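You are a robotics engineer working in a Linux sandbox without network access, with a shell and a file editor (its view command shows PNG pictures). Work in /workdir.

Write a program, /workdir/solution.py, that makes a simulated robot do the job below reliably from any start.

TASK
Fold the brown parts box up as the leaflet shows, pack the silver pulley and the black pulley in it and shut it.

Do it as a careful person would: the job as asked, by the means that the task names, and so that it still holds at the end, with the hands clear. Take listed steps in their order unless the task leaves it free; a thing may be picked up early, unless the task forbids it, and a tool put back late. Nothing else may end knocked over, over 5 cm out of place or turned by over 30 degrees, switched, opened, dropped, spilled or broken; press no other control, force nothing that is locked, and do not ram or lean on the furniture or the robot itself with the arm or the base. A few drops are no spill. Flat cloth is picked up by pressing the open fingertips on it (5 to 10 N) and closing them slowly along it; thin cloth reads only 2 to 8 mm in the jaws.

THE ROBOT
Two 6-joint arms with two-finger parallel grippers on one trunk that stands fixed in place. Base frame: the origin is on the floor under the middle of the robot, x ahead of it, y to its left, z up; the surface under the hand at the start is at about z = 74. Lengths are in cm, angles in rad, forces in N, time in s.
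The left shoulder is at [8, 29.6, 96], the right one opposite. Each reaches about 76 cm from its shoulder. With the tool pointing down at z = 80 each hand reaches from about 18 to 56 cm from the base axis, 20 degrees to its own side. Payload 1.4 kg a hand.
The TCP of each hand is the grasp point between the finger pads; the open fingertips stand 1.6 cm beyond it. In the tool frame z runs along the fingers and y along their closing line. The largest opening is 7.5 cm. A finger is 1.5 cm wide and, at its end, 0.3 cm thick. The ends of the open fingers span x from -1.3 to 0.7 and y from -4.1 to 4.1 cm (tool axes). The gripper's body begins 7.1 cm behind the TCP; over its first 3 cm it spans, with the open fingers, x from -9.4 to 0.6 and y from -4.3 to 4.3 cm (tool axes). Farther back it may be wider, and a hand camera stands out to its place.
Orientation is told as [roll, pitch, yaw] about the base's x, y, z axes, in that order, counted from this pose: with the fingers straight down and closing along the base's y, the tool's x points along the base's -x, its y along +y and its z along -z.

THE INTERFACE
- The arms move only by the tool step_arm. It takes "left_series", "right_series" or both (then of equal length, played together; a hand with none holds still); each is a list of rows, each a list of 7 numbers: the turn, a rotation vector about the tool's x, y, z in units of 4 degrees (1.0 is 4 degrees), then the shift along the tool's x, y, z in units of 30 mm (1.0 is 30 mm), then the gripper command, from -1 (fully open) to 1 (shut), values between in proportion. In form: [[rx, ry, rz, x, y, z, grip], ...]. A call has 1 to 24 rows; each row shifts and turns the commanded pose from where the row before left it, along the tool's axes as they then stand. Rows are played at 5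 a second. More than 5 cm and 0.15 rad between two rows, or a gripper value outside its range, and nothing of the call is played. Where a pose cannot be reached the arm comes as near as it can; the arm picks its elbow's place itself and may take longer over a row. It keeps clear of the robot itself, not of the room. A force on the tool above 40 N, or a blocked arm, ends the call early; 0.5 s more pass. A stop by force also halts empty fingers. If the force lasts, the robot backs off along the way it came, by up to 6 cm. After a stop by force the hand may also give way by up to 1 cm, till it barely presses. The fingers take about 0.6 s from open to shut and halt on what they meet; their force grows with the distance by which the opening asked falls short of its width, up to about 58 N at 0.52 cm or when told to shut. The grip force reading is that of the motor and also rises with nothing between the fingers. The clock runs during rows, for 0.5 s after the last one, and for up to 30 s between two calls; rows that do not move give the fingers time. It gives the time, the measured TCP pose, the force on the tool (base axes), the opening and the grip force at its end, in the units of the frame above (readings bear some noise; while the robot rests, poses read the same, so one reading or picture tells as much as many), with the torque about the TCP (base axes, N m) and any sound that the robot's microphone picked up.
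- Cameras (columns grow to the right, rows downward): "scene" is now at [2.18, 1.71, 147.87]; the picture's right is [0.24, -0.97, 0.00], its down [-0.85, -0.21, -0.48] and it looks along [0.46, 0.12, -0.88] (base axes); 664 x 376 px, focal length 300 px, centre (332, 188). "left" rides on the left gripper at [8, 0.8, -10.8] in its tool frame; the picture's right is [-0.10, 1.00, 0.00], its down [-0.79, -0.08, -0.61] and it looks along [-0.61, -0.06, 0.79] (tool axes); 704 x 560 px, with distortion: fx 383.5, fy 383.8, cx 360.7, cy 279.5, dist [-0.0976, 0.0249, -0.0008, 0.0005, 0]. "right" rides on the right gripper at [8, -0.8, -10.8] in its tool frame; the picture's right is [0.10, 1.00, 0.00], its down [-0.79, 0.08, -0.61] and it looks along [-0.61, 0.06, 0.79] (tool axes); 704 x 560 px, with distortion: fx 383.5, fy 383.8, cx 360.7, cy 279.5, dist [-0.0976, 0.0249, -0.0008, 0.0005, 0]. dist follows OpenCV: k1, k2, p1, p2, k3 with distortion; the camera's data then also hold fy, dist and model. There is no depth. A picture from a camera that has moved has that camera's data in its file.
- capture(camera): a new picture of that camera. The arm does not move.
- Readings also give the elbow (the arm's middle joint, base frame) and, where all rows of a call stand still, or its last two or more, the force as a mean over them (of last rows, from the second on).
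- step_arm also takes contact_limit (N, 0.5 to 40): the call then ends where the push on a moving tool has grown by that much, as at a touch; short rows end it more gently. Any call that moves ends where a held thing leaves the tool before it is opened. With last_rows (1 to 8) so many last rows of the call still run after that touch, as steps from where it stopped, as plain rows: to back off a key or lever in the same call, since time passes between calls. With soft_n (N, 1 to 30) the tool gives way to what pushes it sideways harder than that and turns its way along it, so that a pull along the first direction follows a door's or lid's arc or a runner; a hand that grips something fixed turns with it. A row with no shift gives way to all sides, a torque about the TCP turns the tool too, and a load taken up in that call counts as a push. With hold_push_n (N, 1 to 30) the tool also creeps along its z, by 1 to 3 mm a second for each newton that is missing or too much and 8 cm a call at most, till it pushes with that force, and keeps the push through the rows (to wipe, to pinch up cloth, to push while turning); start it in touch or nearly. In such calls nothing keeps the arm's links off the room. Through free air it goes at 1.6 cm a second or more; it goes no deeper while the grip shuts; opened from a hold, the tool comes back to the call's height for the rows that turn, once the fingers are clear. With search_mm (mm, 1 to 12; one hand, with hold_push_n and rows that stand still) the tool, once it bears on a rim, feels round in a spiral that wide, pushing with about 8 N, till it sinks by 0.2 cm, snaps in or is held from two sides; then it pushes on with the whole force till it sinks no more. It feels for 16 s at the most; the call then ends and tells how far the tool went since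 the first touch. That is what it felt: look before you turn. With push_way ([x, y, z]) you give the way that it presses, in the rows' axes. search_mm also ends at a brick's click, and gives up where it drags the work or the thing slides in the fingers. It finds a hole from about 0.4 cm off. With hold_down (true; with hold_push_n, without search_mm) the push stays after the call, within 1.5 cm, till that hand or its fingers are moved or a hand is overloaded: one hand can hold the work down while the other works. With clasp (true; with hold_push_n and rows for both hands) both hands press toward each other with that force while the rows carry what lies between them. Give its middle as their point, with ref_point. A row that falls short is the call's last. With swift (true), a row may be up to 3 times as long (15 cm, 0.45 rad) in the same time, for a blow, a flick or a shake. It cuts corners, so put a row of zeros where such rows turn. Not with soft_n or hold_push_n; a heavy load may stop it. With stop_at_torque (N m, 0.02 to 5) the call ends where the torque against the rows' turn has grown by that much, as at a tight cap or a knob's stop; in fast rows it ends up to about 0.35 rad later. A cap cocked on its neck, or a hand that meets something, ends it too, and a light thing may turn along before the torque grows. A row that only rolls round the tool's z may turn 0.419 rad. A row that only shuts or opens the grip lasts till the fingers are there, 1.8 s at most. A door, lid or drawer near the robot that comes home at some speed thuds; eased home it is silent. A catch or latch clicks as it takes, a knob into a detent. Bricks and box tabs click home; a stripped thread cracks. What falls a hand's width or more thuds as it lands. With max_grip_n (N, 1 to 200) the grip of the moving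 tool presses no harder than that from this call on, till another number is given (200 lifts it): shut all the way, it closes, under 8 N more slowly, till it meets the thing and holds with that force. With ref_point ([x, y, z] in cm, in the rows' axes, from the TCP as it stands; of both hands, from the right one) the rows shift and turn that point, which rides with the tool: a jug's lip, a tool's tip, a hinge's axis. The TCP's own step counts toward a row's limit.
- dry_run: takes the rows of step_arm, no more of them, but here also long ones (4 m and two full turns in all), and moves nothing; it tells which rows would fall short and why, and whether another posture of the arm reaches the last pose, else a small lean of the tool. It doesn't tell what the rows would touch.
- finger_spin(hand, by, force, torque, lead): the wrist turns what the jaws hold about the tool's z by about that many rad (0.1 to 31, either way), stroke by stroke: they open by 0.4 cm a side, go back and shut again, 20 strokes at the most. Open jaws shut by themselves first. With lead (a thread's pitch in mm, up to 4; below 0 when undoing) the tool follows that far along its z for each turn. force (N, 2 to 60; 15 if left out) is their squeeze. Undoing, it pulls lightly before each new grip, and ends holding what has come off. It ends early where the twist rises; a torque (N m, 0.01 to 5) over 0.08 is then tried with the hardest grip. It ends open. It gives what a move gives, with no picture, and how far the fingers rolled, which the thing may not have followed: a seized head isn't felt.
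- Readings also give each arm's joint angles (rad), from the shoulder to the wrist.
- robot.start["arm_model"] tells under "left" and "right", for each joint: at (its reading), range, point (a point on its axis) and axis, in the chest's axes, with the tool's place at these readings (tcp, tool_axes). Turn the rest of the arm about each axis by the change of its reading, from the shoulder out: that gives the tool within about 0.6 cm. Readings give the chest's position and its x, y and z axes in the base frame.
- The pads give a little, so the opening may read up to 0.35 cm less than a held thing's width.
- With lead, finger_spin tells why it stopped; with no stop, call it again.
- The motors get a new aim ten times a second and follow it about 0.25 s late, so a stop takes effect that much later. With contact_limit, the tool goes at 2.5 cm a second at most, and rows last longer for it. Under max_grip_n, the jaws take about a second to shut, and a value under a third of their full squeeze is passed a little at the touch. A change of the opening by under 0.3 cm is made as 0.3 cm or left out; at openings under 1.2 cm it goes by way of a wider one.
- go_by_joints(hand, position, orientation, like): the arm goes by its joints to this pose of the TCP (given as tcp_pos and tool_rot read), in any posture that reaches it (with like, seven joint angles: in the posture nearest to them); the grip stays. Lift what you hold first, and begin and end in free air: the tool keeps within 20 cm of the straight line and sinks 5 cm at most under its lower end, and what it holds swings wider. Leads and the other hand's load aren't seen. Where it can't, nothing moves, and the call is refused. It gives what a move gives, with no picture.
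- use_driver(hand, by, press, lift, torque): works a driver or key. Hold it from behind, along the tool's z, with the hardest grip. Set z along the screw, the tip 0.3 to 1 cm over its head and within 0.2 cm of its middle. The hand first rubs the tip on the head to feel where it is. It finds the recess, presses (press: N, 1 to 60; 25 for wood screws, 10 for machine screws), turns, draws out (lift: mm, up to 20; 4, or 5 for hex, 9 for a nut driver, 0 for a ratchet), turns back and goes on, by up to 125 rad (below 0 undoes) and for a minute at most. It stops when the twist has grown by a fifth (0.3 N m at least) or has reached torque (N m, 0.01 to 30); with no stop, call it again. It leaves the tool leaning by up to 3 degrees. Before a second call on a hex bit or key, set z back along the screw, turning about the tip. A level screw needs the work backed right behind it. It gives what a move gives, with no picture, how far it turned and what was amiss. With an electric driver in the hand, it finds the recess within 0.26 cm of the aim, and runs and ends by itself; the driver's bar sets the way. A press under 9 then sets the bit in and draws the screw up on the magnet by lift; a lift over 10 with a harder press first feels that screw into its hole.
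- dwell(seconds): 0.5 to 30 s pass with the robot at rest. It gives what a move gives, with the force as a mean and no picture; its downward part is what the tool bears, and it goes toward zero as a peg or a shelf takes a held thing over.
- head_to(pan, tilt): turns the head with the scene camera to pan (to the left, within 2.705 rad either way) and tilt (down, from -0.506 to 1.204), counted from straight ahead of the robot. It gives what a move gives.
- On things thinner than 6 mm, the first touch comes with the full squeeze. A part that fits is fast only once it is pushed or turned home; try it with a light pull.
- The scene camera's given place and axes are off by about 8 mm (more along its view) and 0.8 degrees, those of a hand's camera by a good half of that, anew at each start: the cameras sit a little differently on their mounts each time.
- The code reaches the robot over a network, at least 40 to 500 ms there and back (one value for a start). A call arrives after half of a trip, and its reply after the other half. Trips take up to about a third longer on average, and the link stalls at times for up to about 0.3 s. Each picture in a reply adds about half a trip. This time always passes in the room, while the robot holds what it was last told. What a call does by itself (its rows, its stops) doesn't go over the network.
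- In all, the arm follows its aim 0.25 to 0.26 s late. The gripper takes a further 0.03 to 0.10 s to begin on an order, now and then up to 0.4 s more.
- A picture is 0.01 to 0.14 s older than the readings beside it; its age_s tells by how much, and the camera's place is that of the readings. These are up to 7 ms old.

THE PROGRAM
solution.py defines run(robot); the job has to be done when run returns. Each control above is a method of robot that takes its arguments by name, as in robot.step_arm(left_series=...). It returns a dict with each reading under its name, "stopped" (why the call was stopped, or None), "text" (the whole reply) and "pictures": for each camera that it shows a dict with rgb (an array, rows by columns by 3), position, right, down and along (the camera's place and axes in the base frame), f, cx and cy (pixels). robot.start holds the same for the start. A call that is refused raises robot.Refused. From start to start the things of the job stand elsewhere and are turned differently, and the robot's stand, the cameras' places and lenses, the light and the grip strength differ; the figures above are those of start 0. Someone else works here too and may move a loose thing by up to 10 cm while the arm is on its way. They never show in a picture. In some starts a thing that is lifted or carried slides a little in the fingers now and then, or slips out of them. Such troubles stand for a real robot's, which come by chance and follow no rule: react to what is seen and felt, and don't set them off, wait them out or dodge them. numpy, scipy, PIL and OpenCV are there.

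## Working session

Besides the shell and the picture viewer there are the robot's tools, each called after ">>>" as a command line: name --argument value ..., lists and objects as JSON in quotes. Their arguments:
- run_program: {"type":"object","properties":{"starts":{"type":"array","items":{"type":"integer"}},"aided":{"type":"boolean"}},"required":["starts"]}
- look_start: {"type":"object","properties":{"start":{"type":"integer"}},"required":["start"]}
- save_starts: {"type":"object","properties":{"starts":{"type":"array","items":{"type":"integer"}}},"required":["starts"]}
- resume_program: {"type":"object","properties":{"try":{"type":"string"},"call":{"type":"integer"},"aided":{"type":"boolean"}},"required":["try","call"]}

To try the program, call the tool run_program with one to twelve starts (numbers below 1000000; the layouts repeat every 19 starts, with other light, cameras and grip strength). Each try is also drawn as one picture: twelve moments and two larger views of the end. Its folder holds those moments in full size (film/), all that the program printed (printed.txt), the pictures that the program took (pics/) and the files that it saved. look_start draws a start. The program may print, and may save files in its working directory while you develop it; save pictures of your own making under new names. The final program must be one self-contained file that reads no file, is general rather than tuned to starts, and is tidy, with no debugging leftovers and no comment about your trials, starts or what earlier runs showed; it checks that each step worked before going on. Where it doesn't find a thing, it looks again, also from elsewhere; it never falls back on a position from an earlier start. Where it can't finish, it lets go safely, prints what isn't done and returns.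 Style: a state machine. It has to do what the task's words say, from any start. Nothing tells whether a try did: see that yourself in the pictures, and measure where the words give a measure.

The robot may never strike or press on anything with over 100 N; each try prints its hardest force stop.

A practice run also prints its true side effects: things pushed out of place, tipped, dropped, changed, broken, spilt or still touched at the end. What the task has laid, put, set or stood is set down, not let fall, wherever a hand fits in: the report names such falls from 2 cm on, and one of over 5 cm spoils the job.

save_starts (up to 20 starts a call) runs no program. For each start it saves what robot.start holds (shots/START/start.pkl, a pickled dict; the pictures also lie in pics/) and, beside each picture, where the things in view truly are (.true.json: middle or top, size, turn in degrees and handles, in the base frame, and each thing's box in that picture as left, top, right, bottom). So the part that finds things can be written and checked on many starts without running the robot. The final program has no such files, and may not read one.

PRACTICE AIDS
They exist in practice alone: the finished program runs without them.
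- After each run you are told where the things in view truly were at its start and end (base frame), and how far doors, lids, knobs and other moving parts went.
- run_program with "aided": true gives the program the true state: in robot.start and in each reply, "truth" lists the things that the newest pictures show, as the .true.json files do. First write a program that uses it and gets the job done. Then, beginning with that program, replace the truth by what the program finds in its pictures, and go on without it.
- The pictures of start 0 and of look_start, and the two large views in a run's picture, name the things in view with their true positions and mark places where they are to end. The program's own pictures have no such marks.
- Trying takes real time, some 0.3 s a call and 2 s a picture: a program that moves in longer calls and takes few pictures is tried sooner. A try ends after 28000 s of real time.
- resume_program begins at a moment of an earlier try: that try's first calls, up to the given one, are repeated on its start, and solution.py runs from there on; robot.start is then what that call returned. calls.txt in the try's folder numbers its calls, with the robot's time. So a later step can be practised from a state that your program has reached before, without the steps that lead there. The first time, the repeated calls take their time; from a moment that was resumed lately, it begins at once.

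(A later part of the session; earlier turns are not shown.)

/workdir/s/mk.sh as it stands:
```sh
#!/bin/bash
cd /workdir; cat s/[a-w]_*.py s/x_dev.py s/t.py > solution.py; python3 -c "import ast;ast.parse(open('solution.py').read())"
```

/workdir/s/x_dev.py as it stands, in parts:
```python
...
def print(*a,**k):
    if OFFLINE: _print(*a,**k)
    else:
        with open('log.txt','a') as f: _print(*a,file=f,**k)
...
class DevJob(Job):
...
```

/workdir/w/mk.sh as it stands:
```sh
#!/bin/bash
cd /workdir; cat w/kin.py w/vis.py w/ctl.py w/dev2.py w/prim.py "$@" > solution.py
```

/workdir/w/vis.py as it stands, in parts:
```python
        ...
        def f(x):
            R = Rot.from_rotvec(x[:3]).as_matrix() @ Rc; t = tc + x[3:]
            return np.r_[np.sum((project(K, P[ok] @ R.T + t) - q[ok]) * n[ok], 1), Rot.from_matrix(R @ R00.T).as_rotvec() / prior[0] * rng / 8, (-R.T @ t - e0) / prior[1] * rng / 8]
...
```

>>> run_program --starts '[60,71,73,62]'

```text
start 60: the program crashed; ended at 7 s after 6 calls; force stops 0; side effects: none; picture: runs/211_start60/film.png
truly, at the start (base frame, cm): brown parts box middle [46.7, 22.5, 74.1], turned -20.0 degrees; silver pulley middle [47.9, -7.9, 75.3], turned 35.0 degrees; brown parts box inside top [46.8, 22.7, 74.3], turned -20.0 degrees; black pulley middle [49.1, 1.6, 75.3], turned -77.0 degrees; brown parts box left side middle [36.3, 26.4, 74.1], turned to 0.0 degrees (shut 90.0, open 0.0); brown parts box left front ear middle [32.8, 16.7, 74.1], turned to 0.0 degrees (shut 90.0, open 0.0); brown parts box left back ear middle [39.8, 35.8, 74.1], turned to 0.0 degrees (shut 90.0, open 0.0); brown parts box front wall middle [43.2, 13.0, 74.1], turned to -0.0 degrees (shut 90.0, open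 0.0); brown parts box wall top middle [42.4, 10.9, 74.1], turned to 0.0 degrees (shut 90.0, open 0.0); brown parts box back wall middle [50.2, 32.0, 74.1], turned to -0.0 degrees (shut 90.0, open 0.0); brown parts box inner wall middle [41.7, 8.8, 74.1], turned to 0.0 degrees (shut 90.0, open 0.0); brown parts box right side middle [57.2, 18.7, 74.1], turned to 0.0 degrees (shut 90.0, open 0.0); brown parts box left lid wing middle [44.1, 44.8, 74.1], turned to 0.0 degrees (shut 90.0, open 0.0); brown parts box right front ear middle [53.6, 9.1, 74.1], turned to 0.0 degrees (shut 90.0, open 0.0); brown parts box lid middle [53.6, 41.0, 74.1], turned to 0.0 degrees (shut 90.0, open 0.0); brown parts box right back ear middle [60.6, 28.1, 74.1], turned to 0.0 degrees (shut 90.0, open 0.0)
truly, at the end (base frame, cm): brown parts box middle [46.7, 22.5, 74.1], turned -20.0 degrees; silver pulley middle [47.9, -7.9, 75.3], turned 35.0 degrees; brown parts box inside top [46.8, 22.7, 74.3], turned -20.0 degrees; black pulley middle [49.1, 1.6, 75.3], turned -77.0 degrees; brown parts box left back ear middle [39.8, 35.8, 74.1], turned to 0.0 degrees (shut 90.0, open 0.0); brown parts box left lid wing middle [44.1, 44.8, 74.1], turned to 0.0 degrees (shut 90.0, open 0.0); brown parts box left side middle [36.3, 26.4, 74.1], turned to 0.0 degrees (shut 90.0, open 0.0); brown parts box back wall middle [50.2, 32.0, 74.1], turned to -0.0 degrees (shut 90.0, open 0.0); brown parts box lid middle [53.6, 41.0, 74.1], turned to 0.0 degrees (shut 90.0, open 0.0); brown parts box left front ear middle [32.8, 16.7, 74.1], turned to 0.0 degrees (shut 90.0, open 0.0); brown parts box lid flap middle [56.7, 49.6, 74.1], turned to 0.0 degrees (shut 90.0, open 0.0); brown parts box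 front wall middle [43.2, 13.0, 74.1], turned to -0.0 degrees (shut 90.0, open 0.0); brown parts box wall top middle [42.4, 10.9, 74.1], turned to 0.0 degrees (shut 90.0, open 0.0); brown parts box right back ear middle [60.6, 28.1, 74.1], turned to 0.0 degrees (shut 90.0, open 0.0); brown parts box right lid wing middle [63.2, 37.7, 74.1], turned to 0.0 degrees (shut 90.0, open 0.0); brown parts box inner wall middle [41.7, 8.8, 74.1], turned to 0.0 degrees (shut 90.0, open 0.0)
truly, parts that move: brown parts box left side turns from 90 (shut) to 0 (open) degrees: 0 at the start, 0 to 0 on the way, 0 at the end; brown parts box left front ear turns from 90 (shut) to 0 (open) degrees: 0 at the start, 0 to 0 on the way, 0 at the end; brown parts box left back ear turns from 90 (shut) to 0 (open) degrees: 0 at the start, 0 to 0 on the way, 0 at the end; brown parts box front wall turns from 90 (shut) to 0 (open) degrees: -0 at the start, -0 to -0 on the way, -0 at the end; brown parts box wall top turns from 90 (shut) to 0 (open) degrees: 0 at the start, 0 to 0 on the way, 0 at the end; brown parts box back wall turns from 90 (shut) to 0 (open) degrees: -0 at the start, -0 to -0 on the way, -0 at the end; brown parts box inner wall turns from 90 (shut) to 0 (open) degrees: 0 at the start, 0 to 0 on the way, 0 at the end; brown parts box right side turns from 90 (shut) to 0 (open) degrees: 0 at the start, 0 to 0 on the way, 0 at the end
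Traceback (most recent call last):
  File "solution.py", line 2072, in run
    try: j.run()
         ~~~~~^^
  File "solution.py", line 1921, in run
    step(self)
    ~~~~^^^^^^
  File "solution.py", line 1213, in survey
    view = self.view('scene')
  File "solution.py", line 2021, in view
    v=super().view(camera); s.raw.append(dict(cam=camera,pic=dict(s.r['pictures'][camera]),eye=v.camera)); s.tA.update(true_state(s.r)[1]); s.tB=true_frame(s.r) or s.tB
                                                                                                                                                 ~~~~~~~~~~^^^^^
  File "solution.py", line 1971, in true_frame
    T={t['name']:t for t in r['truth']}; a=[];b=[]
                            ~^^^^^^^^^
KeyError: 'truth'

start 71: the program crashed; ended at 8 s after 6 calls; force stops 0; side effects: none; picture: runs/211_start71/film.png
truly, at the start (base frame, cm): brown parts box middle [40.2, 14.4, 74.1], turned 39.0 degrees; silver pulley middle [57.5, -13.4, 75.3], turned 140.0 degrees; brown parts box inside top [40.1, 14.5, 74.3], turned 39.0 degrees; black pulley middle [45.1, -6.3, 75.3], turned -148.0 degrees; brown parts box left back ear middle [25.2, 15.1, 74.1], turned to 0.0 degrees (shut 90.0, open 0.0); brown parts box back wall middle [33.7, 22.2, 74.1], turned to -0.0 degrees (shut 90.0, open 0.0); brown parts box left side middle [31.6, 7.3, 74.1], turned to 0.0 degrees (shut 90.0, open 0.0); brown parts box left lid wing middle [19.6, 23.4, 74.1], turned to 0.0 degrees (shut 90.0, open 0.0); brown parts box lid middle [27.6, 29.6, 74.1], turned to -0.0 degrees (shut 90.0, open 0.0); brown parts box right back ear middle [42.3, 29.2, 74.1], turned to 0.0 degrees (shut 90.0, open 0.0);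 brown parts box left front ear middle [38.1, -0.6, 74.1], turned to 0.0 degrees (shut 90.0, open 0.0); brown parts box right side middle [48.7, 21.5, 74.1], turned to 0.0 degrees (shut 90.0, open 0.0); brown parts box front wall middle [46.6, 6.6, 74.1], turned to -0.0 degrees (shut 90.0, open 0.0); brown parts box right lid wing middle [35.3, 36.3, 74.1], turned to 0.0 degrees (shut 90.0, open 0.0); brown parts box lid flap middle [21.8, 36.7, 74.1], turned to 0.0 degrees (shut 90.0, open 0.0); brown parts box wall top middle [48.1, 4.8, 74.1], turned to -0.0 degrees (shut 90.0, open 0.0)
truly, at the end (base frame, cm): brown parts box middle [40.2, 14.4, 74.1], turned 39.0 degrees; silver pulley middle [57.5, -13.4, 75.3], turned 140.0 degrees; brown parts box inside top [40.1, 14.5, 74.3], turned 39.0 degrees; black pulley middle [45.1, -6.3, 75.3], turned -148.0 degrees; brown parts box right lid wing middle [35.3, 36.3, 74.1], turned to 0.0 degrees (shut 90.0, open 0.0); brown parts box lid flap middle [21.8, 36.7, 74.1], turned to 0.0 degrees (shut 90.0, open 0.0); brown parts box lid middle [27.6, 29.6, 74.1], turned to -0.0 degrees (shut 90.0, open 0.0); brown parts box right back ear middle [42.3, 29.2, 74.1], turned to 0.0 degrees (shut 90.0, open 0.0); brown parts box back wall middle [33.7, 22.2, 74.1], turned to -0.0 degrees (shut 90.0, open 0.0); brown parts box left lid wing middle [19.6, 23.4, 74.1], turned to 0.0 degrees (shut 90.0, open 0.0); brown parts box left back ear middle [25.2, 15.1, 74.1], turned to 0.0 degrees (shut 90.0, open 0.0); brown parts box right side middle [48.7, 21.5, 74.1], turned to 0.0 degrees (shut 90.0, open 0.0); brown parts box left side middle [31.6, 7.3, 74.1], turned to 0.0 degrees (shut 90.0, open 0.0)
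truly, parts that move: brown parts box left back ear turns from 90 (shut) to 0 (open) degrees: 0 at the start, 0 to 0 on the way, 0 at the end; brown parts box back wall turns from 90 (shut) to 0 (open) degrees: -0 at the start, -0 to -0 on the way, -0 at the end; brown parts box left side turns from 90 (shut) to 0 (open) degrees: 0 at the start, 0 to 0 on the way, 0 at the end; brown parts box left lid wing turns from 90 (shut) to 0 (open) degrees: 0 at the start, 0 to 0 on the way, 0 at the end; brown parts box lid turns from 90 (shut) to 0 (open) degrees: -0 at the start, -0 to -0 on the way, -0 at the end; brown parts box right back ear turns from 90 (shut) to 0 (open) degrees: 0 at the start, 0 to 0 on the way, 0 at the end; brown parts box left front ear turns from 90 (shut) to 0 (open) degrees: 0 at the start, 0 to 0 on the way, 0 at the end; brown parts box right side turns from 90 (shut) to 0 (open) degrees: 0 at the start, 0 to 0 on the way, 0 at the end
Traceback (most recent call last):
  File "solution.py", line 2072, in run
    try: j.run()
         ~~~~~^^
  File "solution.py", line 1921, in run
    step(self)
    ~~~~^^^^^^
  File "solution.py", line 1213, in survey
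    view = self.view('scene')
  File "solution.py", line 2021, in view
    v=super().view(camera); s.raw.append(dict(cam=camera,pic=dict(s.r['pictures'][camera]),eye=v.camera)); s.tA.update(true_state(s.r)[1]); s.tB=true_frame(s.r) or s.tB
                                                                                                                                                 ~~~~~~~~~~^^^^^
  File "solution.py", line 1971, in true_frame
    T={t['name']:t for t in r['truth']}; a=[];b=[]
                            ~^^^^^^^^^
KeyError: 'truth'

start 73: the program crashed; ended at 10 s after 6 calls; force stops 0; side effects: none; picture: runs/211_start73/film.png
truly, at the start (base frame, cm): brown parts box middle [35.3, 11.9, 74.1], turned 6.0 degrees; silver pulley middle [28.3, -24.5, 75.3], turned 57.0 degrees; brown parts box inside top [35.3, 12.1, 74.3], turned 6.0 degrees; black pulley middle [30.3, -12.4, 75.3], turned -161.0 degrees; brown parts box left side middle [24.2, 10.8, 74.1], turned to 0.0 degrees (shut 90.0, open 0.0); brown parts box back wall middle [34.3, 22.0, 74.1], turned to -0.0 degrees (shut 90.0, open 0.0); brown parts box left back ear middle [23.3, 20.8, 74.1], turned to 0.0 degrees (shut 90.0, open 0.0); brown parts box front wall middle [36.3, 1.8, 74.1], turned to -0.0 degrees (shut 90.0, open 0.0); brown parts box left front ear middle [25.3, 0.6, 74.1], turned to 0.0 degrees (shut 90.0, open 0.0); brown parts box wall top middle [36.6, -0.5, 74.1], turned to 0.0 degrees (shut 90.0, open 0.0); brown parts box right side middle [46.4, 13.0, 74.1], turned to 0.0 degrees (shut 90.0, open 0.0); brown parts box right back ear middle [45.3, 23.0, 74.1], turned to 0.0 degrees (shut 90.0, open 0.0); brown parts box inner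 wall middle [36.8, -2.7, 74.1], turned to 0.0 degrees (shut 90.0, open 0.0); brown parts box lid middle [33.3, 31.5, 74.1], turned to 0.0 degrees (shut 90.0, open 0.0); brown parts box left lid wing middle [23.2, 30.7, 74.1], turned to 0.0 degrees (shut 90.0, open 0.0); brown parts box right front ear middle [47.4, 2.8, 74.1], turned to 0.0 degrees (shut 90.0, open 0.0)
truly, at the end (base frame, cm): brown parts box middle [35.3, 11.9, 74.1], turned 6.0 degrees; silver pulley middle [28.3, -24.5, 75.3], turned 57.0 degrees; brown parts box inside top [35.3, 12.1, 74.3], turned 6.0 degrees; black pulley middle [30.3, -12.4, 75.3], turned -161.0 degrees; brown parts box lid flap middle [32.4, 40.6, 74.1], turned to 0.0 degrees (shut 90.0, open 0.0); brown parts box lid middle [33.3, 31.5, 74.1], turned to 0.0 degrees (shut 90.0, open 0.0); brown parts box left lid wing middle [23.2, 30.7, 74.1], turned to 0.0 degrees (shut 90.0, open 0.0); brown parts box right lid wing middle [43.4, 32.8, 74.1], turned to 0.0 degrees (shut 90.0, open 0.0); brown parts box back wall middle [34.3, 22.0, 74.1], turned to -0.0 degrees (shut 90.0, open 0.0); brown parts box left back ear middle [23.3, 20.8, 74.1], turned to 0.0 degrees (shut 90.0, open 0.0); brown parts box right back ear middle [45.3, 23.0, 74.1], turned to 0.0 degrees (shut 90.0, open 0.0); brown parts box left side middle [24.2, 10.8, 74.1], turned to 0.0 degrees (shut 90.0, open 0.0); brown parts box right side middle [46.4, 13.0, 74.1], turned to 0.0 degrees (shut 90.0, open 0.0)
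truly, parts that move: brown parts box left side turns from 90 (shut) to 0 (open) degrees: 0 at the start, 0 to 0 on the way, 0 at the end; brown parts box back wall turns from 90 (shut) to 0 (open) degrees: -0 at the start, -0 to -0 on the way, -0 at the end; brown parts box left back ear turns from 90 (shut) to 0 (open) degrees: 0 at the start, 0 to 0 on the way, 0 at the end; brown parts box front wall turns from 90 (shut) to 0 (open) degrees: -0 at the start, -0 to -0 on the way, -0 at the end; brown parts box left front ear turns from 90 (shut) to 0 (open) degrees: 0 at the start, 0 to 0 on the way, 0 at the end; brown parts box wall top turns from 90 (shut) to 0 (open) degrees: 0 at the start, 0 to 0 on the way, 0 at the end; brown parts box right side turns from 90 (shut) to 0 (open) degrees: 0 at the start, 0 to 0 on the way, 0 at the end; brown parts box right back ear turns from 90 (shut) to 0 (open) degrees: 0 at the start, 0 to 0 on the way, 0 at the end
Traceback (most recent call last):
  File "solution.py", line 2072, in run
    try: j.run()
         ~~~~~^^
  File "solution.py", line 1921, in run
    step(self)
    ~~~~^^^^^^
  File "solution.py", line 1213, in survey
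    view = self.view('scene')
  File "solution.py", line 2021, in view
    v=super().view(camera); s.raw.append(dict(cam=camera,pic=dict(s.r['pictures'][camera]),eye=v.camera)); s.tA.update(true_state(s.r)[1]); s.tB=true_frame(s.r) or s.tB
                                                                                                                                                 ~~~~~~~~~~^^^^^
  File "solution.py", line 1971, in true_frame
    T={t['name']:t for t in r['truth']}; a=[];b=[]
                            ~^^^^^^^^^
KeyError: 'truth'

start 62: the program crashed; ended at 10 s after 6 calls; force stops 0; side effects: none; picture: runs/211_start62/film.png
truly, at the start (base frame, cm): brown parts box middle [40.6, 9.6, 74.1], turned -15.0 degrees; silver pulley middle [52.7, -13.5, 75.3], turned 71.0 degrees; brown parts box inside top [40.6, 9.7, 74.3], turned -15.0 degrees; black pulley middle [32.7, -10.7, 75.3], turned -24.0 degrees; brown parts box left side middle [29.9, 12.5, 74.1], turned to 0.0 degrees (shut 90.0, open 0.0); brown parts box left front ear middle [27.2, 2.6, 74.1], turned to 0.0 degrees (shut 90.0, open 0.0); brown parts box front wall middle [37.9, -0.2, 74.1], turned to -0.0 degrees (shut 90.0, open 0.0); brown parts box wall top middle [37.3, -2.4, 74.1], turned to 0.0 degrees (shut 90.0, open 0.0); brown parts box left back ear middle [32.6, 22.2, 74.1], turned to 0.0 degrees (shut 90.0, open 0.0); brown parts box inner wall middle [36.7, -4.6, 74.1], turned to 0.0 degrees (shut 90.0, open 0.0); brown parts box back wall middle [43.3, 19.3, 74.1], turned to -0.0 degrees (shut 90.0, open 0.0); brown parts box right side middle [51.3, 6.6, 74.1], turned to 0.0 degrees (shut 90.0, open 0.0); brown parts box right front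 ear middle [48.6, -3.2, 74.1], turned to 0.0 degrees (shut 90.0, open 0.0); brown parts box left lid wing middle [36.1, 31.5, 74.1], turned to 0.0 degrees (shut 90.0, open 0.0); brown parts box right back ear middle [54.0, 16.3, 74.1], turned to 0.0 degrees (shut 90.0, open 0.0); brown parts box lid middle [45.8, 28.6, 74.1], turned to 0.0 degrees (shut 90.0, open 0.0)
truly, at the end (base frame, cm): brown parts box middle [40.6, 9.6, 74.1], turned -15.0 degrees; silver pulley middle [52.7, -13.5, 75.3], turned 71.0 degrees; brown parts box inside top [40.6, 9.7, 74.3], turned -15.0 degrees; black pulley middle [32.7, -10.7, 75.3], turned -24.0 degrees; brown parts box left lid wing middle [36.1, 31.5, 74.1], turned to 0.0 degrees (shut 90.0, open 0.0); brown parts box left back ear middle [32.6, 22.2, 74.1], turned to 0.0 degrees (shut 90.0, open 0.0); brown parts box lid flap middle [48.3, 37.4, 74.1], turned to 0.0 degrees (shut 90.0, open 0.0); brown parts box lid middle [45.8, 28.6, 74.1], turned to 0.0 degrees (shut 90.0, open 0.0); brown parts box back wall middle [43.3, 19.3, 74.1], turned to -0.0 degrees (shut 90.0, open 0.0); brown parts box left side middle [29.9, 12.5, 74.1], turned to 0.0 degrees (shut 90.0, open 0.0); brown parts box right lid wing middle [55.7, 26.1, 74.1], turned to 0.0 degrees (shut 90.0, open 0.0)
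truly, parts that move: brown parts box left side turns from 90 (shut) to 0 (open) degrees: 0 at the start, 0 to 0 on the way, 0 at the end; brown parts box left front ear turns from 90 (shut) to 0 (open) degrees: 0 at the start, 0 to 0 on the way, 0 at the end; brown parts box front wall turns from 90 (shut) to 0 (open) degrees: -0 at the start, -0 to -0 on the way, -0 at the end; brown parts box wall top turns from 90 (shut) to 0 (open) degrees: 0 at the start, 0 to 0 on the way, 0 at the end; brown parts box left back ear turns from 90 (shut) to 0 (open) degrees: 0 at the start, 0 to 0 on the way, 0 at the end; brown parts box inner wall turns from 90 (shut) to 0 (open) degrees: 0 at the start, 0 to 0 on the way, 0 at the end; brown parts box back wall turns from 90 (shut) to 0 (open) degrees: -0 at the start, -0 to -0 on the way, -0 at the end; brown parts box right side turns from 90 (shut) to 0 (open) degrees: 0 at the start, 0 to 0 on the way, 0 at the end
Traceback (most recent call last):
  File "solution.py", line 2072, in run
    try: j.run()
         ~~~~~^^
  File "solution.py", line 1921, in run
    step(self)
    ~~~~^^^^^^
  File "solution.py", line 1213, in survey
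    view = self.view('scene')
  File "solution.py", line 2021, in view
    v=super().view(camera); s.raw.append(dict(cam=camera,pic=dict(s.r['pictures'][camera]),eye=v.camera)); s.tA.update(true_state(s.r)[1]); s.tB=true_frame(s.r) or s.tB
                                                                                                                                                 ~~~~~~~~~~^^^^^
  File "solution.py", line 1971, in true_frame
    T={t['name']:t for t in r['truth']}; a=[];b=[]
                            ~^^^^^^^^^
KeyError: 'truth'
```

```bash
cd /workdir; cat s/x_dev.py
```

```text
import pickle, glob, copy
np.set_printoptions(precision=2,suppress=True,linewidth=200)
SHORT={'left side':'LS','right side':'RS','left front ear':'LFE','right front ear':'RFE','left back ear':'LBE','right back ear':'RBE','front wall':'FW','wall top':'WT','inner wall':'IW','back wall':'BW','lid':'LID','left wing':'LW','right wing':'RW','flap':'FL'}
QUIET=[]
_print=print
def print(*a,**k):
    if OFFLINE: _print(*a,**k)
    else:
        with open('log.txt','a') as f: _print(*a,file=f,**k)
OFFLINE='OFFLINE' in globals()
STD=('clock','left_','right_','chest','head pan','left joints','right joints','stops so far')
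def notes(r): return ' | '.join(l for l in r['text'].split('\n') if not l.startswith(STD))
def true_state(r):
    A={}; box=None; P={}
    for t in r.get('truth') or []:
        n=t['name']; m=n[16:].replace('lid ','') if n[16:]!='lid' else 'lid'
        if n=='brown parts box': box=(*t['centre'],t['yaw'],t['tilt'])
        elif m in SHORT: A[m]=t['now']
        elif 'pulley' in n: P[n.split()[0]]=t['centre']
    return box,A,P
def true_frame(r):
    T={t['name']:t for t in r['truth']}; a=[];b=[]
    for n,k,v in (('','centre',(0,0)),(' left side','pivot',(-9.15,0)),(' right side','pivot',(9.15,0)),(' front wall','pivot',(0,-8.16)),(' back wall','pivot',(0,8.16))):
        n='brown parts box'+n
        if n in T: a.append(complex(*v)); b.append(complex(*T[n][k][:2]))
    if len(a)<2: return None
    a=np.array(a);b=np.array(b); z=np.sum((b-b.mean())*np.conj(a-a.mean())); z/=abs(z); c=b.mean()-z*a.mean()
    return Frame.on_table(c.real,c.imag,math.degrees(np.angle(z)))
def true_text(r):
    box,A,P=true_state(r)
    return ' '.join(f'{SHORT[k]}={A[k]:.0f}' for k in SHORT if k in A and abs(A[k])>1.5 and SHORT[k] not in QUIET)+' B'+str(box).replace(' ','')
class DevJob(Job):
    verbose=False; snap=False; limit=1900
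    def __init__(s,robot,run=None,k=0):
        super().__init__(robot); s.k=k; s.r=robot.start; s.states={}; call=s.rig.call
        def logged(name,**kw):
            try: r=call(name,**kw)
            finally: s.k+=1
            s.r={**s.r,**r}
            if name!='capture' and notes(r) and name!='go_by_joints': print('   NOTE',s.k,notes(r)[:250],*[(a.q,inverse(h,*a.aim)[0],a.push) for h,a in s.arms.items() if h+'_series' in kw and ('reach' in r['text'] or 'blocked' in r['text'])])
            if name=='step_arm':
                for h in SIGN:
                    F=np.array(r[h+'_ft_force'])
                    if s.arms[h].lag()>0.045: print('   LAG',s.k,h,'%.3f'%s.arms[h].lag(),F.round(0),s.arms[h].push.round(0))
                    if np.linalg.norm(F)>34: print('   force',s.k,h,F.round(0),s.arms[h].push.round(0))
            if s.k>s.limit: raise SystemExit('too many calls')
            if s.verbose and name=="step_arm": s.show(*[h for h in SIGN if h+"_series" in kw and s.box.into(s.arms[h].goal[0])[2]<5.9 and not (h=='left' and s.verbose==2)])
            if s.snap and name=="step_arm":
                for h in SIGN:
                    if h+"_series" in kw and s.box.into(s.arms[h].goal[0])[2]<2.5:
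                        k=s.k; cv2.imwrite(f'snap_{k:04d}.png',logged('capture',camera=h)['pictures'][h]['rgb'][...,::-1])
            return r
        s.rig.call=logged
        if run: s.restore(run,k)
    def show(s,*hands):
        for h in hands:
            a=s.arms[h]; tip,R=a.actual()
            print(' ',s.k,h[0],'to',s.box.into(a.goal[0]),'err',(tip-a.goal[0])@s.box.R,(np.degrees(rotvec(R@a.goal[1].T))@s.box.R).round(1),'w%.1f/%.1f g%.1f'%(a.opening,a.width,a.squeeze),'F',(np.array(s.r[h+'_ft_force'])@s.box.R).round(0),true_text(s.r).replace(',74.2','').replace(',74.1',''))
    def mark(s,label=''):
        if hasattr(s,'stop') and s.stop in label: s.limit=s.k
        if not OFFLINE and label in ('upright','clamped','backed','pulled','tucked','pressed','rolled'):
            for c in ('scene','right'): s.rig.call('capture',camera=c)
        s.states[s.k]=copy.deepcopy(plain(({h:dict(a.__dict__) for h,a in s.arms.items()},{k:v for k,v in s.__dict__.items() if k not in('rig','arms','r','states','k','verbose','raw','tA','tB')},s.rig.bench)))
        pickle.dump(s.states,open('states2.pkl','wb')); print('MARK',s.k,label,'t=%.0f'%s.r['clock'],true_text(s.r))
    def restore(s,run,k):
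        A,D,s.rig.bench=unplain(pickle.load(open(glob.glob(f'/workdir/runs/{run}*/states2.pkl')[0],'rb')))[k]; s.__dict__.update(D)
        if s.home is not None and not isinstance(s.home,Frame): s.home=Frame.on_table(*s.home)
        for h in A: s.arms[h].__dict__.update({'trim':NONE,**A[h]})
    def note(s,*a): print(s.k,*[round(float(v),2) if isinstance(v,float) else v for v in a],true_text(s.r) if a[0]=='held' else '')
    trust=False
    def view(s,camera):
        v=super().view(camera); s.raw.append(dict(cam=camera,pic=dict(s.r['pictures'][camera]),eye=v.camera)); s.tA.update(true_state(s.r)[1]); s.tB=true_frame(s.r) or s.tB
        return v
    raw=[]; tA={}; tB=None
    def sense(s,hand=None,changed=()):
        s.raw=[]; s.tA={}; before=(s.box,dict(s.angles))
        try: views=super().sense(hand,changed)
        finally: pickle.dump(plain(dict(raw=s.raw,before=before,changed=changed,box=s.tB,angles=s.tA)),open(f'sense_{s.k:03d}.pkl','wb'))
        bad={k:(s.angles[k],v) for k,v in s.tA.items() if abs(s.angles[k]-v)>3.5}
        if 'wall top' in s.tA and 'inner wall' in s.tA and abs(s.hem()-s.tA['wall top']-s.tA['inner wall'])>4: bad.update({k:(s.angles[k],s.tA[k]) for k in('wall top','inner wall')})
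        sh=Shape(s.angles); ag=[v.agreement(sh)[0] for v in views]
        bad={k:v for k,v in bad.items() if abs(v[0]-v[1])>(5 if k in [c[0] for c in changed] else 12)}
        if bad or changed or s.verbose or ag[0].mean()<0.25: print('  see',s.k,hand,(s.tB.into(s.box.p) if s.tB else None),' '.join('%d/%.2f'%(len(a),a.mean()) for a in ag if len(a)),*[f'{SHORT[n]}={s.angles[n]:.0f}' for n,_,_ in changed],*[f'BAD {SHORT[k]} {a:.0f} true {b:.0f}' for k,(a,b) in bad.items()])
        if s.trust:
            if 'wall top' in s.tA and 'inner wall' in s.tA and abs(s.angles['wall top']-s.tA['wall top'])>7: s.angles.update({k:s.tA[k] for k in('wall top','inner wall')}); bad.pop('wall top',0); bad.pop('inner wall',0)
            for k,(a,b) in bad.items():
                if abs(a-b)>7: s.angles[k]=b
        return views
    def drag(s,goal):
        super().drag(goal); s.mark('dragged')
    def truth(s):
        s.rig.call('capture',camera='scene'); s.box=true_frame(s.r) or s.box; s.angles.update(true_state(s.r)[1])
    def calibrate(s,hand,height):
        super().calibrate(hand,height); s.note('  true box',s.tB and s.tB.into(s.box.p),s.tB and s.box.yaw-s.tB.yaw)
    def set_scene(s):
        s.scene=None; s.truth(); v=s.view('scene'); v.play=vec(.015,.015,.06,1.5,1.5,1); fit_box([v],s.angles,dict.fromkeys(s.angles,0.01),(24,12,6,3,2))
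        s.scene=Frame(s.box.R@v.box.R.T@v.camera.R,s.box.out(v.box.into(v.camera.p)))
def plain(o):
    if isinstance(o,Bench): return ('@nt','mkbench',[plain(o.__dict__)])
    if isinstance(o,tuple) and hasattr(o,'_fields'): return ('@nt',type(o).__name__,[plain(v) for v in o])
    if isinstance(o,dict): return {k:plain(v) for k,v in o.items()}
    if isinstance(o,(list,tuple)): return type(o)(plain(v) for v in o)
    return o
def unplain(o):
    if isinstance(o,tuple) and len(o)==3 and isinstance(o[0],str) and o[0]=='@nt': return globals()[o[1]](*[unplain(v) for v in o[2]])
    if isinstance(o,dict): return {k:unplain(v) for k,v in o.items()}
    if isinstance(o,(list,tuple)): return type(o)(unplain(v) for v in o)
    return o
def mkbench(d):
    b=Bench.__new__(Bench); b.__dict__.update(d); return b
```

```bash
cd /workdir; sed -i "s/for t in r\['truth'\]}; a=\[\]/for t in r.get('truth') or []}; a=[]/" s/x_dev.py; grep -n "'truth'" s/x_dev.py
cat > s/t.py <<'E'


def _wrap(f):
    def g(s,*a):
        s.verbose=True
        try: return f(s,*a)
        finally: s.verbose=False
    return g
for _n in ('raise_front','roll_hem','press_hem'): setattr(DevJob,_n,_wrap(getattr(Job,_n)))
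def _safe(f):
    def g(s,*a):
        try: return f(s,*a)
        except Setback: raise
        except Exception as e: print('DEVERR',f.__name__,repr(e))
    return g
for _n in ('mark','note','show'): setattr(DevJob,_n,_safe(getattr(DevJob,_n)))
def run(robot):
    j=DevJob(robot); j.limit=2200
    try: j.run()
    except SystemExit as e: print(e)
E
bash s/mk.sh; cat /tmp/a.py; cat w/off.py; cat s/f_base.py
```

```text
15:    for t in r.get('truth') or []:
22:    T={t['name']:t for t in r.get('truth') or []}; a=[];b=[]
exec(open('/workdir/w/off.py').read())
def sim(run,k,f,*a,squeeze=20):
    j=job(run,k); gaps=[]; n=[0]
    for h,arm in j.arms.items(): arm.q=arm.posture(*arm.goal)[0]; arm.reading=forward(h,arm.q)[:2]
    play=j.rig.play
    def p(tracks,**o):
        for h,t in tracks.items(): gaps.extend(gap_to_body(inverse(h,x[0],x[1])[2]) for x in t)
        play(tracks,**o)
    j.rig.play=p
    def call(name,**kw):
        n[0]+=1
        for h,arm in j.arms.items():
            arm.q=arm.posture(*arm.goal)[0]; arm.reading=forward(h,arm.q)[:2]; arm.opening=arm.width+(0.6 if squeeze else 0); arm.squeeze=squeeze; arm.force=-arm.push
        return dict(text='',stopped=None)
    j.rig.call=call; j.sense=lambda *a,**k: []; j.drag=lambda g: (print('drag to',g.p,g.yaw),setattr(j,'box',g)); j.r={}
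    t=time.time(); getattr(j,f)(*a); print(f,a,'calls',n[0],'least gap %.2f'%min(gaps),'%.1fs'%(time.time()-t)); return j
j=sim('209_start37',1196,'close_lid',squeeze=0)
tf=Job.tuck_flap; Job.tuck_flap=lambda s,*a: tf(s,*a) and False
j=sim('209_start37',1196,'close_lid',squeeze=0)
j=sim('209_start20',303,'bite','left side')
j=job('209_start54',996)
j=sim('209_start54',996,'bite','left wing')
j=sim('209_start54',996,'bite','right wing')
j=sim('209_start54',832,'plan_lock') if 0 else 0
OFFLINE=1
import sys,glob,pickle,time
src=''.join(open(f).read() for f in sorted(glob.glob('/workdir/s/[a-x]_*.py')))
exec(src)
def loadv(f):
    d=unplain(pickle.load(open(f,'rb'))); p=d['pic']
    cam=d['eye'] or Frame(np.array([p['right'],p['down'],p['along']]).T,p['position'])
    return View(p,cam,d['box']),d
def draw(v,angles,sc=1):
    im=cv2.resize(v.rgb,None,fx=sc,fy=sc,interpolation=cv2.INTER_CUBIC); sh=Shape(angles); e=v.edges(sh)
    if not len(e.panel): return im
    _,st,cl=v.answers(e,2 if v.close else 1)
    for p,s,c,b,g in zip(e.pixels,st.max(1),cl,e.bare,e.sign):
        col=(0,0,255) if not c else (255,0,0) if s<0.035 else (0,255,0) if b else (255,255,0) if g==1 else (0,255,255) if g<0 else (255,255,255)
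        cv2.circle(im,tuple(np.round(((p+.5)*sc-.5)*16).astype(int).tolist()),int(14 if sc==1 else 20),col,-1,cv2.LINE_AA,4)
    return im
def mont(ims,cols,out='/workdir/w/a.png'):
    H=max(i.shape[0] for i in ims);W=max(i.shape[1] for i in ims); o=np.zeros((H*((len(ims)+cols-1)//cols),W*cols,3),'u1')
    for k,i in enumerate(ims): o[k//cols*H:k//cols*H+i.shape[0],k%cols*W:k%cols*W+i.shape[1]]=i
    cv2.imwrite(out,o[...,::-1])
def ang(A): return ' '.join(f'{SHORT[k]}={A[k]:.1f}' for k in A if abs(A[k])>1.5)
def loads(f):
    d=unplain(pickle.load(open(f,'rb'))); box=d['before'][0].flat()
    return [View(r['pic'],r['eye'],box) for r in d['raw']],d
class Fake:
    class Refused(Exception): pass
    def __init__(s): s.start=pickle.load(open('/workdir/shots/6/start.pkl','rb'))
def job(run,k):
    j=DevJob(Fake(),run,k); return j
class Stop(Exception): pass
def dry(j,f,*a):
    """run a step up to its first call to the robot"""
    def stop(*a,**k): raise Stop()
    j.rig.call=stop; j.rig.park=stop; box=j.box; t=time.time()
    j.drag=lambda g: setattr(j,'box',g)
    try: getattr(j,f)(*a)
    except Stop: pass
    except Setback as e: print('SETBACK',e)
    print('  %.1fs'%(time.time()-t)); j.box=box
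def table(j,f,*a,xs=(33,36,39,42,45,48),ys=(-2,2,6,10,14),yaw=0):
    print(f,a,'yaw',yaw)
    for y in ys:
        row=[]
        for x in xs:
            j.box=Frame.on_table(x,y,yaw)
            def ch(plan,what,good=0): row.append(plan()[0]); raise Stop
            j.choose=ch
            try: getattr(j,f)(*a)
            except Stop: pass
        print(y,np.array(row).round(2))
class Job:
    def __init__(self, robot):
        self.rig = Rig(robot)
        self.arms = self.rig.arms
        self.box, self.angles = None, dict(FLAT)
        self.scene, self.home, self.load, self.seats, self.tried, self.tucked = None, None, None, [], [], False

    def obstacles(self):
        """Points along the raised edges of the box and round the pulleys in it."""
        return np.concatenate([Shape(self.angles).rims()] + [seat + ring(PULLEY_RADIUS, z) for seat in self.seats for z in (1, PULLEY_HEIGHT)])

    # ---- looking

    def view(self, camera):
        picture = self.rig.call('capture', camera=camera)['pictures'][camera]
        if camera in SIGN:
            return View(picture, self.arms[camera].camera(), self.box)
        axes = Rotation.from_matrix(np.array([picture['right'], picture['down'], picture['along']]).T).as_matrix()
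        return View(picture, self.scene or Frame(axes, vec(*picture['position'])), self.box)

    def sense(self, hand=None, changed=()):
        """Update the box from the scene camera and a hand's camera; changed: (crease, least angle, greatest angle)."""
        self.box = self.box.flat()
        views = [self.view(camera) for camera in ([hand] if hand else []) + ['scene']]
        unsure, fits = [name for name, _, _ in changed], []
        found = self.locate(views[-1], [self.box, search_box(views[-1], self.angles, 13, 36)], unsure)
        for first in self.placings(views[0], [self.box, found.flat()], unsure) if hand else [found]:
            views[-1].box, views[0].box, angles = found, first, self.angles
            for name, low, high in changed:
                angles = scan_angle(views, angles, name, low, high)
            angles = fit_box(views, angles, {name: 4 if abs(angle) > 2 or name in unsure else 0.5 for name, angle in angles.items()}, (6, 3, 2))
            fits.append((support(views, angles) - 15 * (views[0].box.p[2] - TABLE) ** 2 - 3 * len(fits), angles, views[0].box, views[-1].box))
        _, self.angles, views[0].box, views[-1].box = max(fits, key=lambda fit: fit[0])
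        self.box = views[0].box if hand and apart(views[0].box, found.flat()) < 1.8 else views[-1].box.flat()
        return views

    def placings(self, view, guesses, unsure):
        """The different places at which fits of the box in a view end, from some guesses."""
        places = []
        for reaches, view.box in product(((24, 12, 6, 3), (6, 3)), guesses):
            fit_box([view], self.angles, FIXED, reaches, unsure)
            places += [view.box] * all(apart(view.box, place) > 0.4 for place in places)
        return places

    def locate(self, view, guesses, unsure):
        """Fit the box in a view from each of some guesses, and keep the best fit; the first guess is preferred."""
        fits = []
        for i, view.box in enumerate(guesses):
            fit_box([view], self.angles, FIXED, (24, 12, 6, 3), unsure)
            fits.append((view.fit(self.angles, unsure) - 0.03 * i, view.box))
        view.box = max(fits, key=lambda fit: fit[0])[1]
        return view.box

    # ---- planning

    def rate(self, options, avoid=()):
        """options: (hand, ways, penalty); avoid: points to keep clear of. Returns the room that each leaves and the spheres of its arm."""
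        tips, axes, widths = (np.array([[way[k] for way in ways] for _, ways, _ in options], float) for k in range(3))
        room, spheres = np.zeros(len(options)), np.zeros((*widths.shape, len(RADII), 3))
        for hand in SIGN:
            mine = np.array([option[0] == hand for option in options])
            if mine.any():
                margins, spheres[mine] = self.rig.room(hand, self.box.out(tips[mine]), self.box.R @ axes[mine])
                room[mine] = margins.min(1)
        for i in np.nonzero((room > 0) & (len(avoid) > 0))[0]:
            room[i] = min(room[i], 0.08 + gap_to_hand(avoid, tips[i], axes[i], widths[i])[tips[i, :, 2] > 0].min() / 5)
        return room, spheres

    @staticmethod
    def worth(room, penalty): return np.where(room > LEAST_ROOM, np.minimum(room, 0.22) - 2 * np.maximum(0, COMFORT - room) - penalty, -np.inf)

    def best(self, options, avoid=()):
        worth = self.worth(self.rate(options, avoid)[0], [option[2] for option in options])
        return worth.max(), int(np.argmax(worth))

    def best_pair(self, first, second, avoid=(), second_avoid=()):
        """The best two options, one for each hand, that keep clear of each other."""
        (room, spheres), (room2, spheres2) = self.rate(first, avoid), self.rate(second, second_avoid)
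        hands2, penalty2 = np.array([option[0] for option in second]), np.array([option[2] for option in second])
        best = (-np.inf, None)
        for i in np.argsort(-self.worth(room, [option[2] for option in first]))[:150]:
            least, penalty = np.minimum(room[i], room2), first[i][2] + penalty2
            rivals = np.nonzero((hands2 != first[i][0]) & (self.worth(least, penalty) > best[0] + 0.003))[0]
            if len(rivals):
                worth = self.worth(np.minimum(least[rivals], rooms_between(spheres[i], spheres2[rivals])), penalty[rivals])
                best = max(best, (worth.max(), (i, rivals[np.argmax(worth)])), key=lambda b: b[0])
        return best

    def choose(self, plan, what, good=0.1):
        """The choice that a plan makes. Where it would be cramped, the box is first slid to a place that suits it."""
        (worth, choice), here = plan(), self.box
        if worth < good:
            best, place = worth + 0.04, None
            for self.box in self.places(here):
                merit = plan()[0] - 0.003 * apart(self.box, here)
                if merit > best:
                    best, place = merit, self.box
                if best > good + 0.03:
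                    break
            self.box = here
            self.note('relocate', what, float(worth), place and (place.p[:2], place.yaw), float(best))
            if place:
                self.slide_to(place)
                worth, choice = plan()
        if worth == -np.inf:
            raise Setback(f'the hands do not reach {what}')
        self.note('worth', what, float(worth))
        return choice

    def places(self, here):
        """Places within reach of both hands where the box fits, the nearest to home first."""
        places = [self.home]
        for y, yaw in product((2, 8, 14), (-16, -8, 0, 8, 16) if self.lid_is_flat() else (here.yaw,)):
            places += [place for x in np.arange(44, 31, -0.5) for place in [Frame.on_table(x, y, yaw)] if self.fits(place)][::6]
        return sorted(filter(self.fits, places), key=lambda place: apart(place, self.home))

    def lid_is_flat(self): return self.angles['back wall'] + self.angles['lid'] < 10

    def fits(self, box):
        """Whether the box would lie on the mat there, clear of the other things."""
        points = box.out(Shape(self.angles).points()[::6] * [1, 1, 0])
        return self.rig.bench.on_mat(points).min() > -0.5 and self.rig.bench.gap(points).min() > 1.2

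    def pick(self, options, what, avoid=(), good=0.1): return self.choose(lambda: self.best(options, avoid), what, good)

    @staticmethod
    def holds(spots):
        """Options for holding the box down with open fingers on one of the spots."""
        return [(hand, [Way(vec(*spot, CARD + tip_drop(R, OPEN)) + off, R, OPEN) for off in (-8 * R[:, 2], NONE, -3 * Z, -4 * R[:, 2])], 0.001 * abs(pitch))
                for yaw in range(0, 360, 30) for pitch in (-28, -14, 0, 12, 24) for R in [tool(yaw, pitch)] for spot in spots for hand in SIGN]

    def pick_with_holder(self, options, spots, what, avoid=(), good=0.05):
        """The best option together with a pose in which the other hand holds the box down."""
        holds, rims = self.holds(spots), Shape(self.angles).rims()
        i, j = self.choose(lambda: self.best_pair(options, holds, avoid, rims), what, good)
        return i, (holds[j][0], holds[j][1][1])

    # ---- basic moves

    def move(self, hand, ways, **options): self.rig.move({hand: ways}, self.box, **options)

    def steer(self, hand, ways, axes=(1, 1, 1), tries=1, most=1.6, **options):
        """Move, and trim the next moves by what the fingertips have missed along these axes of the box."""
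        arm = self.arms[hand]
        for _ in range(tries):
            self.move(hand, ways, **options)
            miss = (arm.goal[0] - arm.actual()[0]) @ self.box.R * axes
            trim = arm.trim + self.box.R @ miss * 0.8
            arm.trim, ways = trim / max(1, np.linalg.norm(trim) / most), [ways[-1]._replace(rows=2)]
            if np.linalg.norm(miss) < 0.15:
                break

    def approach(self, hand, way, height=10):
        self.box = self.box.flat()
        self.rig.travel(hand, way.tip, way.R, way.width, self.box, height)

    def hold_down(self, hand, way, press):
        tip, R = way.tip, way.R
        self.approach(hand, Way(tip - R[:, 2] * 8, R, way.width))
        self.steer(hand, [Way(tip - R[:, 2] * 5, R)])
        self.move(hand, [Way(tip - R[:, 2], R), Way(tip, R, rows=3), Way(tip, R, push=-Z * press, rows=3)], max_grip_n=200)

    def let_go(self, hand):
        tip, R = self.arms[hand].goal
        self.rig.move({hand: [Way(tip, R, rows=3), Way(tip - R[:, 2], R, rows=2), Way(tip - R[:, 2] * 8, R)]})

    def slide_to(self, goal):
        for _ in range(5):
            if not self.lid_is_flat():
                goal = Frame(self.box.R, goal.p)
            before = apart(self.box, goal)
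            if before < 1.2:
                break
            self.drag(goal)
            if abs(apart(self.box, goal) - before) < 0.3:
                break

    def drag(self, goal):
        """Slide the box over the mat with fingertips pressed on it: with one hand, or with both to turn it."""
        press, rims, self.box = 11, self.obstacles(), self.box.flat()
        lid = ((0, 20), (4, 17), (-4, 17)) if self.lid_is_flat() else ()
        for share, both in ((1, True), (0.6, True), (1, False), (0.35, True), (0.7, False), (0.45, False), (0.25, False)):
            spin, shift = share * (goal.yaw - self.box.yaw), share * self.box.into(goal.p) * [1, 1, 0]
            if both and (abs(spin) < 3 or not lid):
                continue
            spin = spin if both else np.clip(spin, *np.linalg.norm(shift) * vec(-2, 2))

            def options(spots):
                return [(hand, [Way(t * shift + about(Z, t * spin) @ vec(*spot, CARD + tip_drop(R, OPEN) + dz), about(Z, t * spin) @ R, OPEN)
                                for t, dz in ((0, 0), (0, 7), (0.5, -1), (1.1, -1), (1, 7))], 0.001 * abs(pitch))
                        for yaw in range(0, 360, 30) for pitch in (-25, -12, 0, 15) for R in [tool(yaw, pitch)] for spot in spots for hand in SIGN]

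            def clear(options): return [option for option, room in zip(options, self.rate([(h, keys[:2], 0) for h, keys, _ in options], rims)[0]) if room > 0.1]
            lists = [clear(options(spots)) for spots in ([((0, 0), (0, -3), (3, -2), (-3, -2)), lid] if both else [((0, 0), (0, 3), (0, -4.5), (3, 0), (-3, 0)) + lid])]
            worth, choice = -np.inf, None
            if all(lists):
                worth, choice = self.best_pair(*lists) if both else self.best(*lists)
            if worth > 0.06:
                break
        if worth == -np.inf:
            raise Setback('the hands do not reach the box')
        plans = {options[i][0]: options[i][1] for options, i in zip(lists, np.atleast_1d(choice))}
        self.note('drag', share, both, float(worth), {h: k[0].tip for h, k in plans.items()})
        self.rig.rest()
        for hand, keys in plans.items():
            self.hold_down(hand, keys[0], press)
        ends = {hand: keys[-1].tip - Z * 7 for hand, keys in plans.items()}
        pulls = {hand: (ends[hand] - keys[0].tip) / max(2, np.linalg.norm(ends[hand] - keys[0].tip)) * 0.45 * press - Z * press for hand, keys in plans.items()}
        steps = np.linspace(0, 1, 3 + int(max(np.linalg.norm(ends[hand] - keys[0].tip) for hand, keys in plans.items()) + abs(spin) / 4))
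        self.rig.move({hand: [Way(t * shift + about(Z, t * spin) @ keys[0].tip, about(Z, t * spin) @ keys[0].R, push=pulls[hand], rows=1 if t else 4) for t in steps]
                       for hand, keys in plans.items()}, self.box)
        self.rig.move({hand: [Way(ends[hand], keys[-1].R, push=-Z * press / 2, rows=3)] for hand, keys in plans.items()}, self.box)
        for hand in plans:
            self.let_go(hand)
            self.rig.park(hand)
        self.box = Frame(self.box.R @ about(Z, 0.85 * spin), self.box.out(0.9 * shift))
        self.sense()
        print(f'  box slid to {self.box.p[0]:.1f}, {self.box.p[1]:.1f}, turned by {self.box.yaw:.0f} degrees')
```

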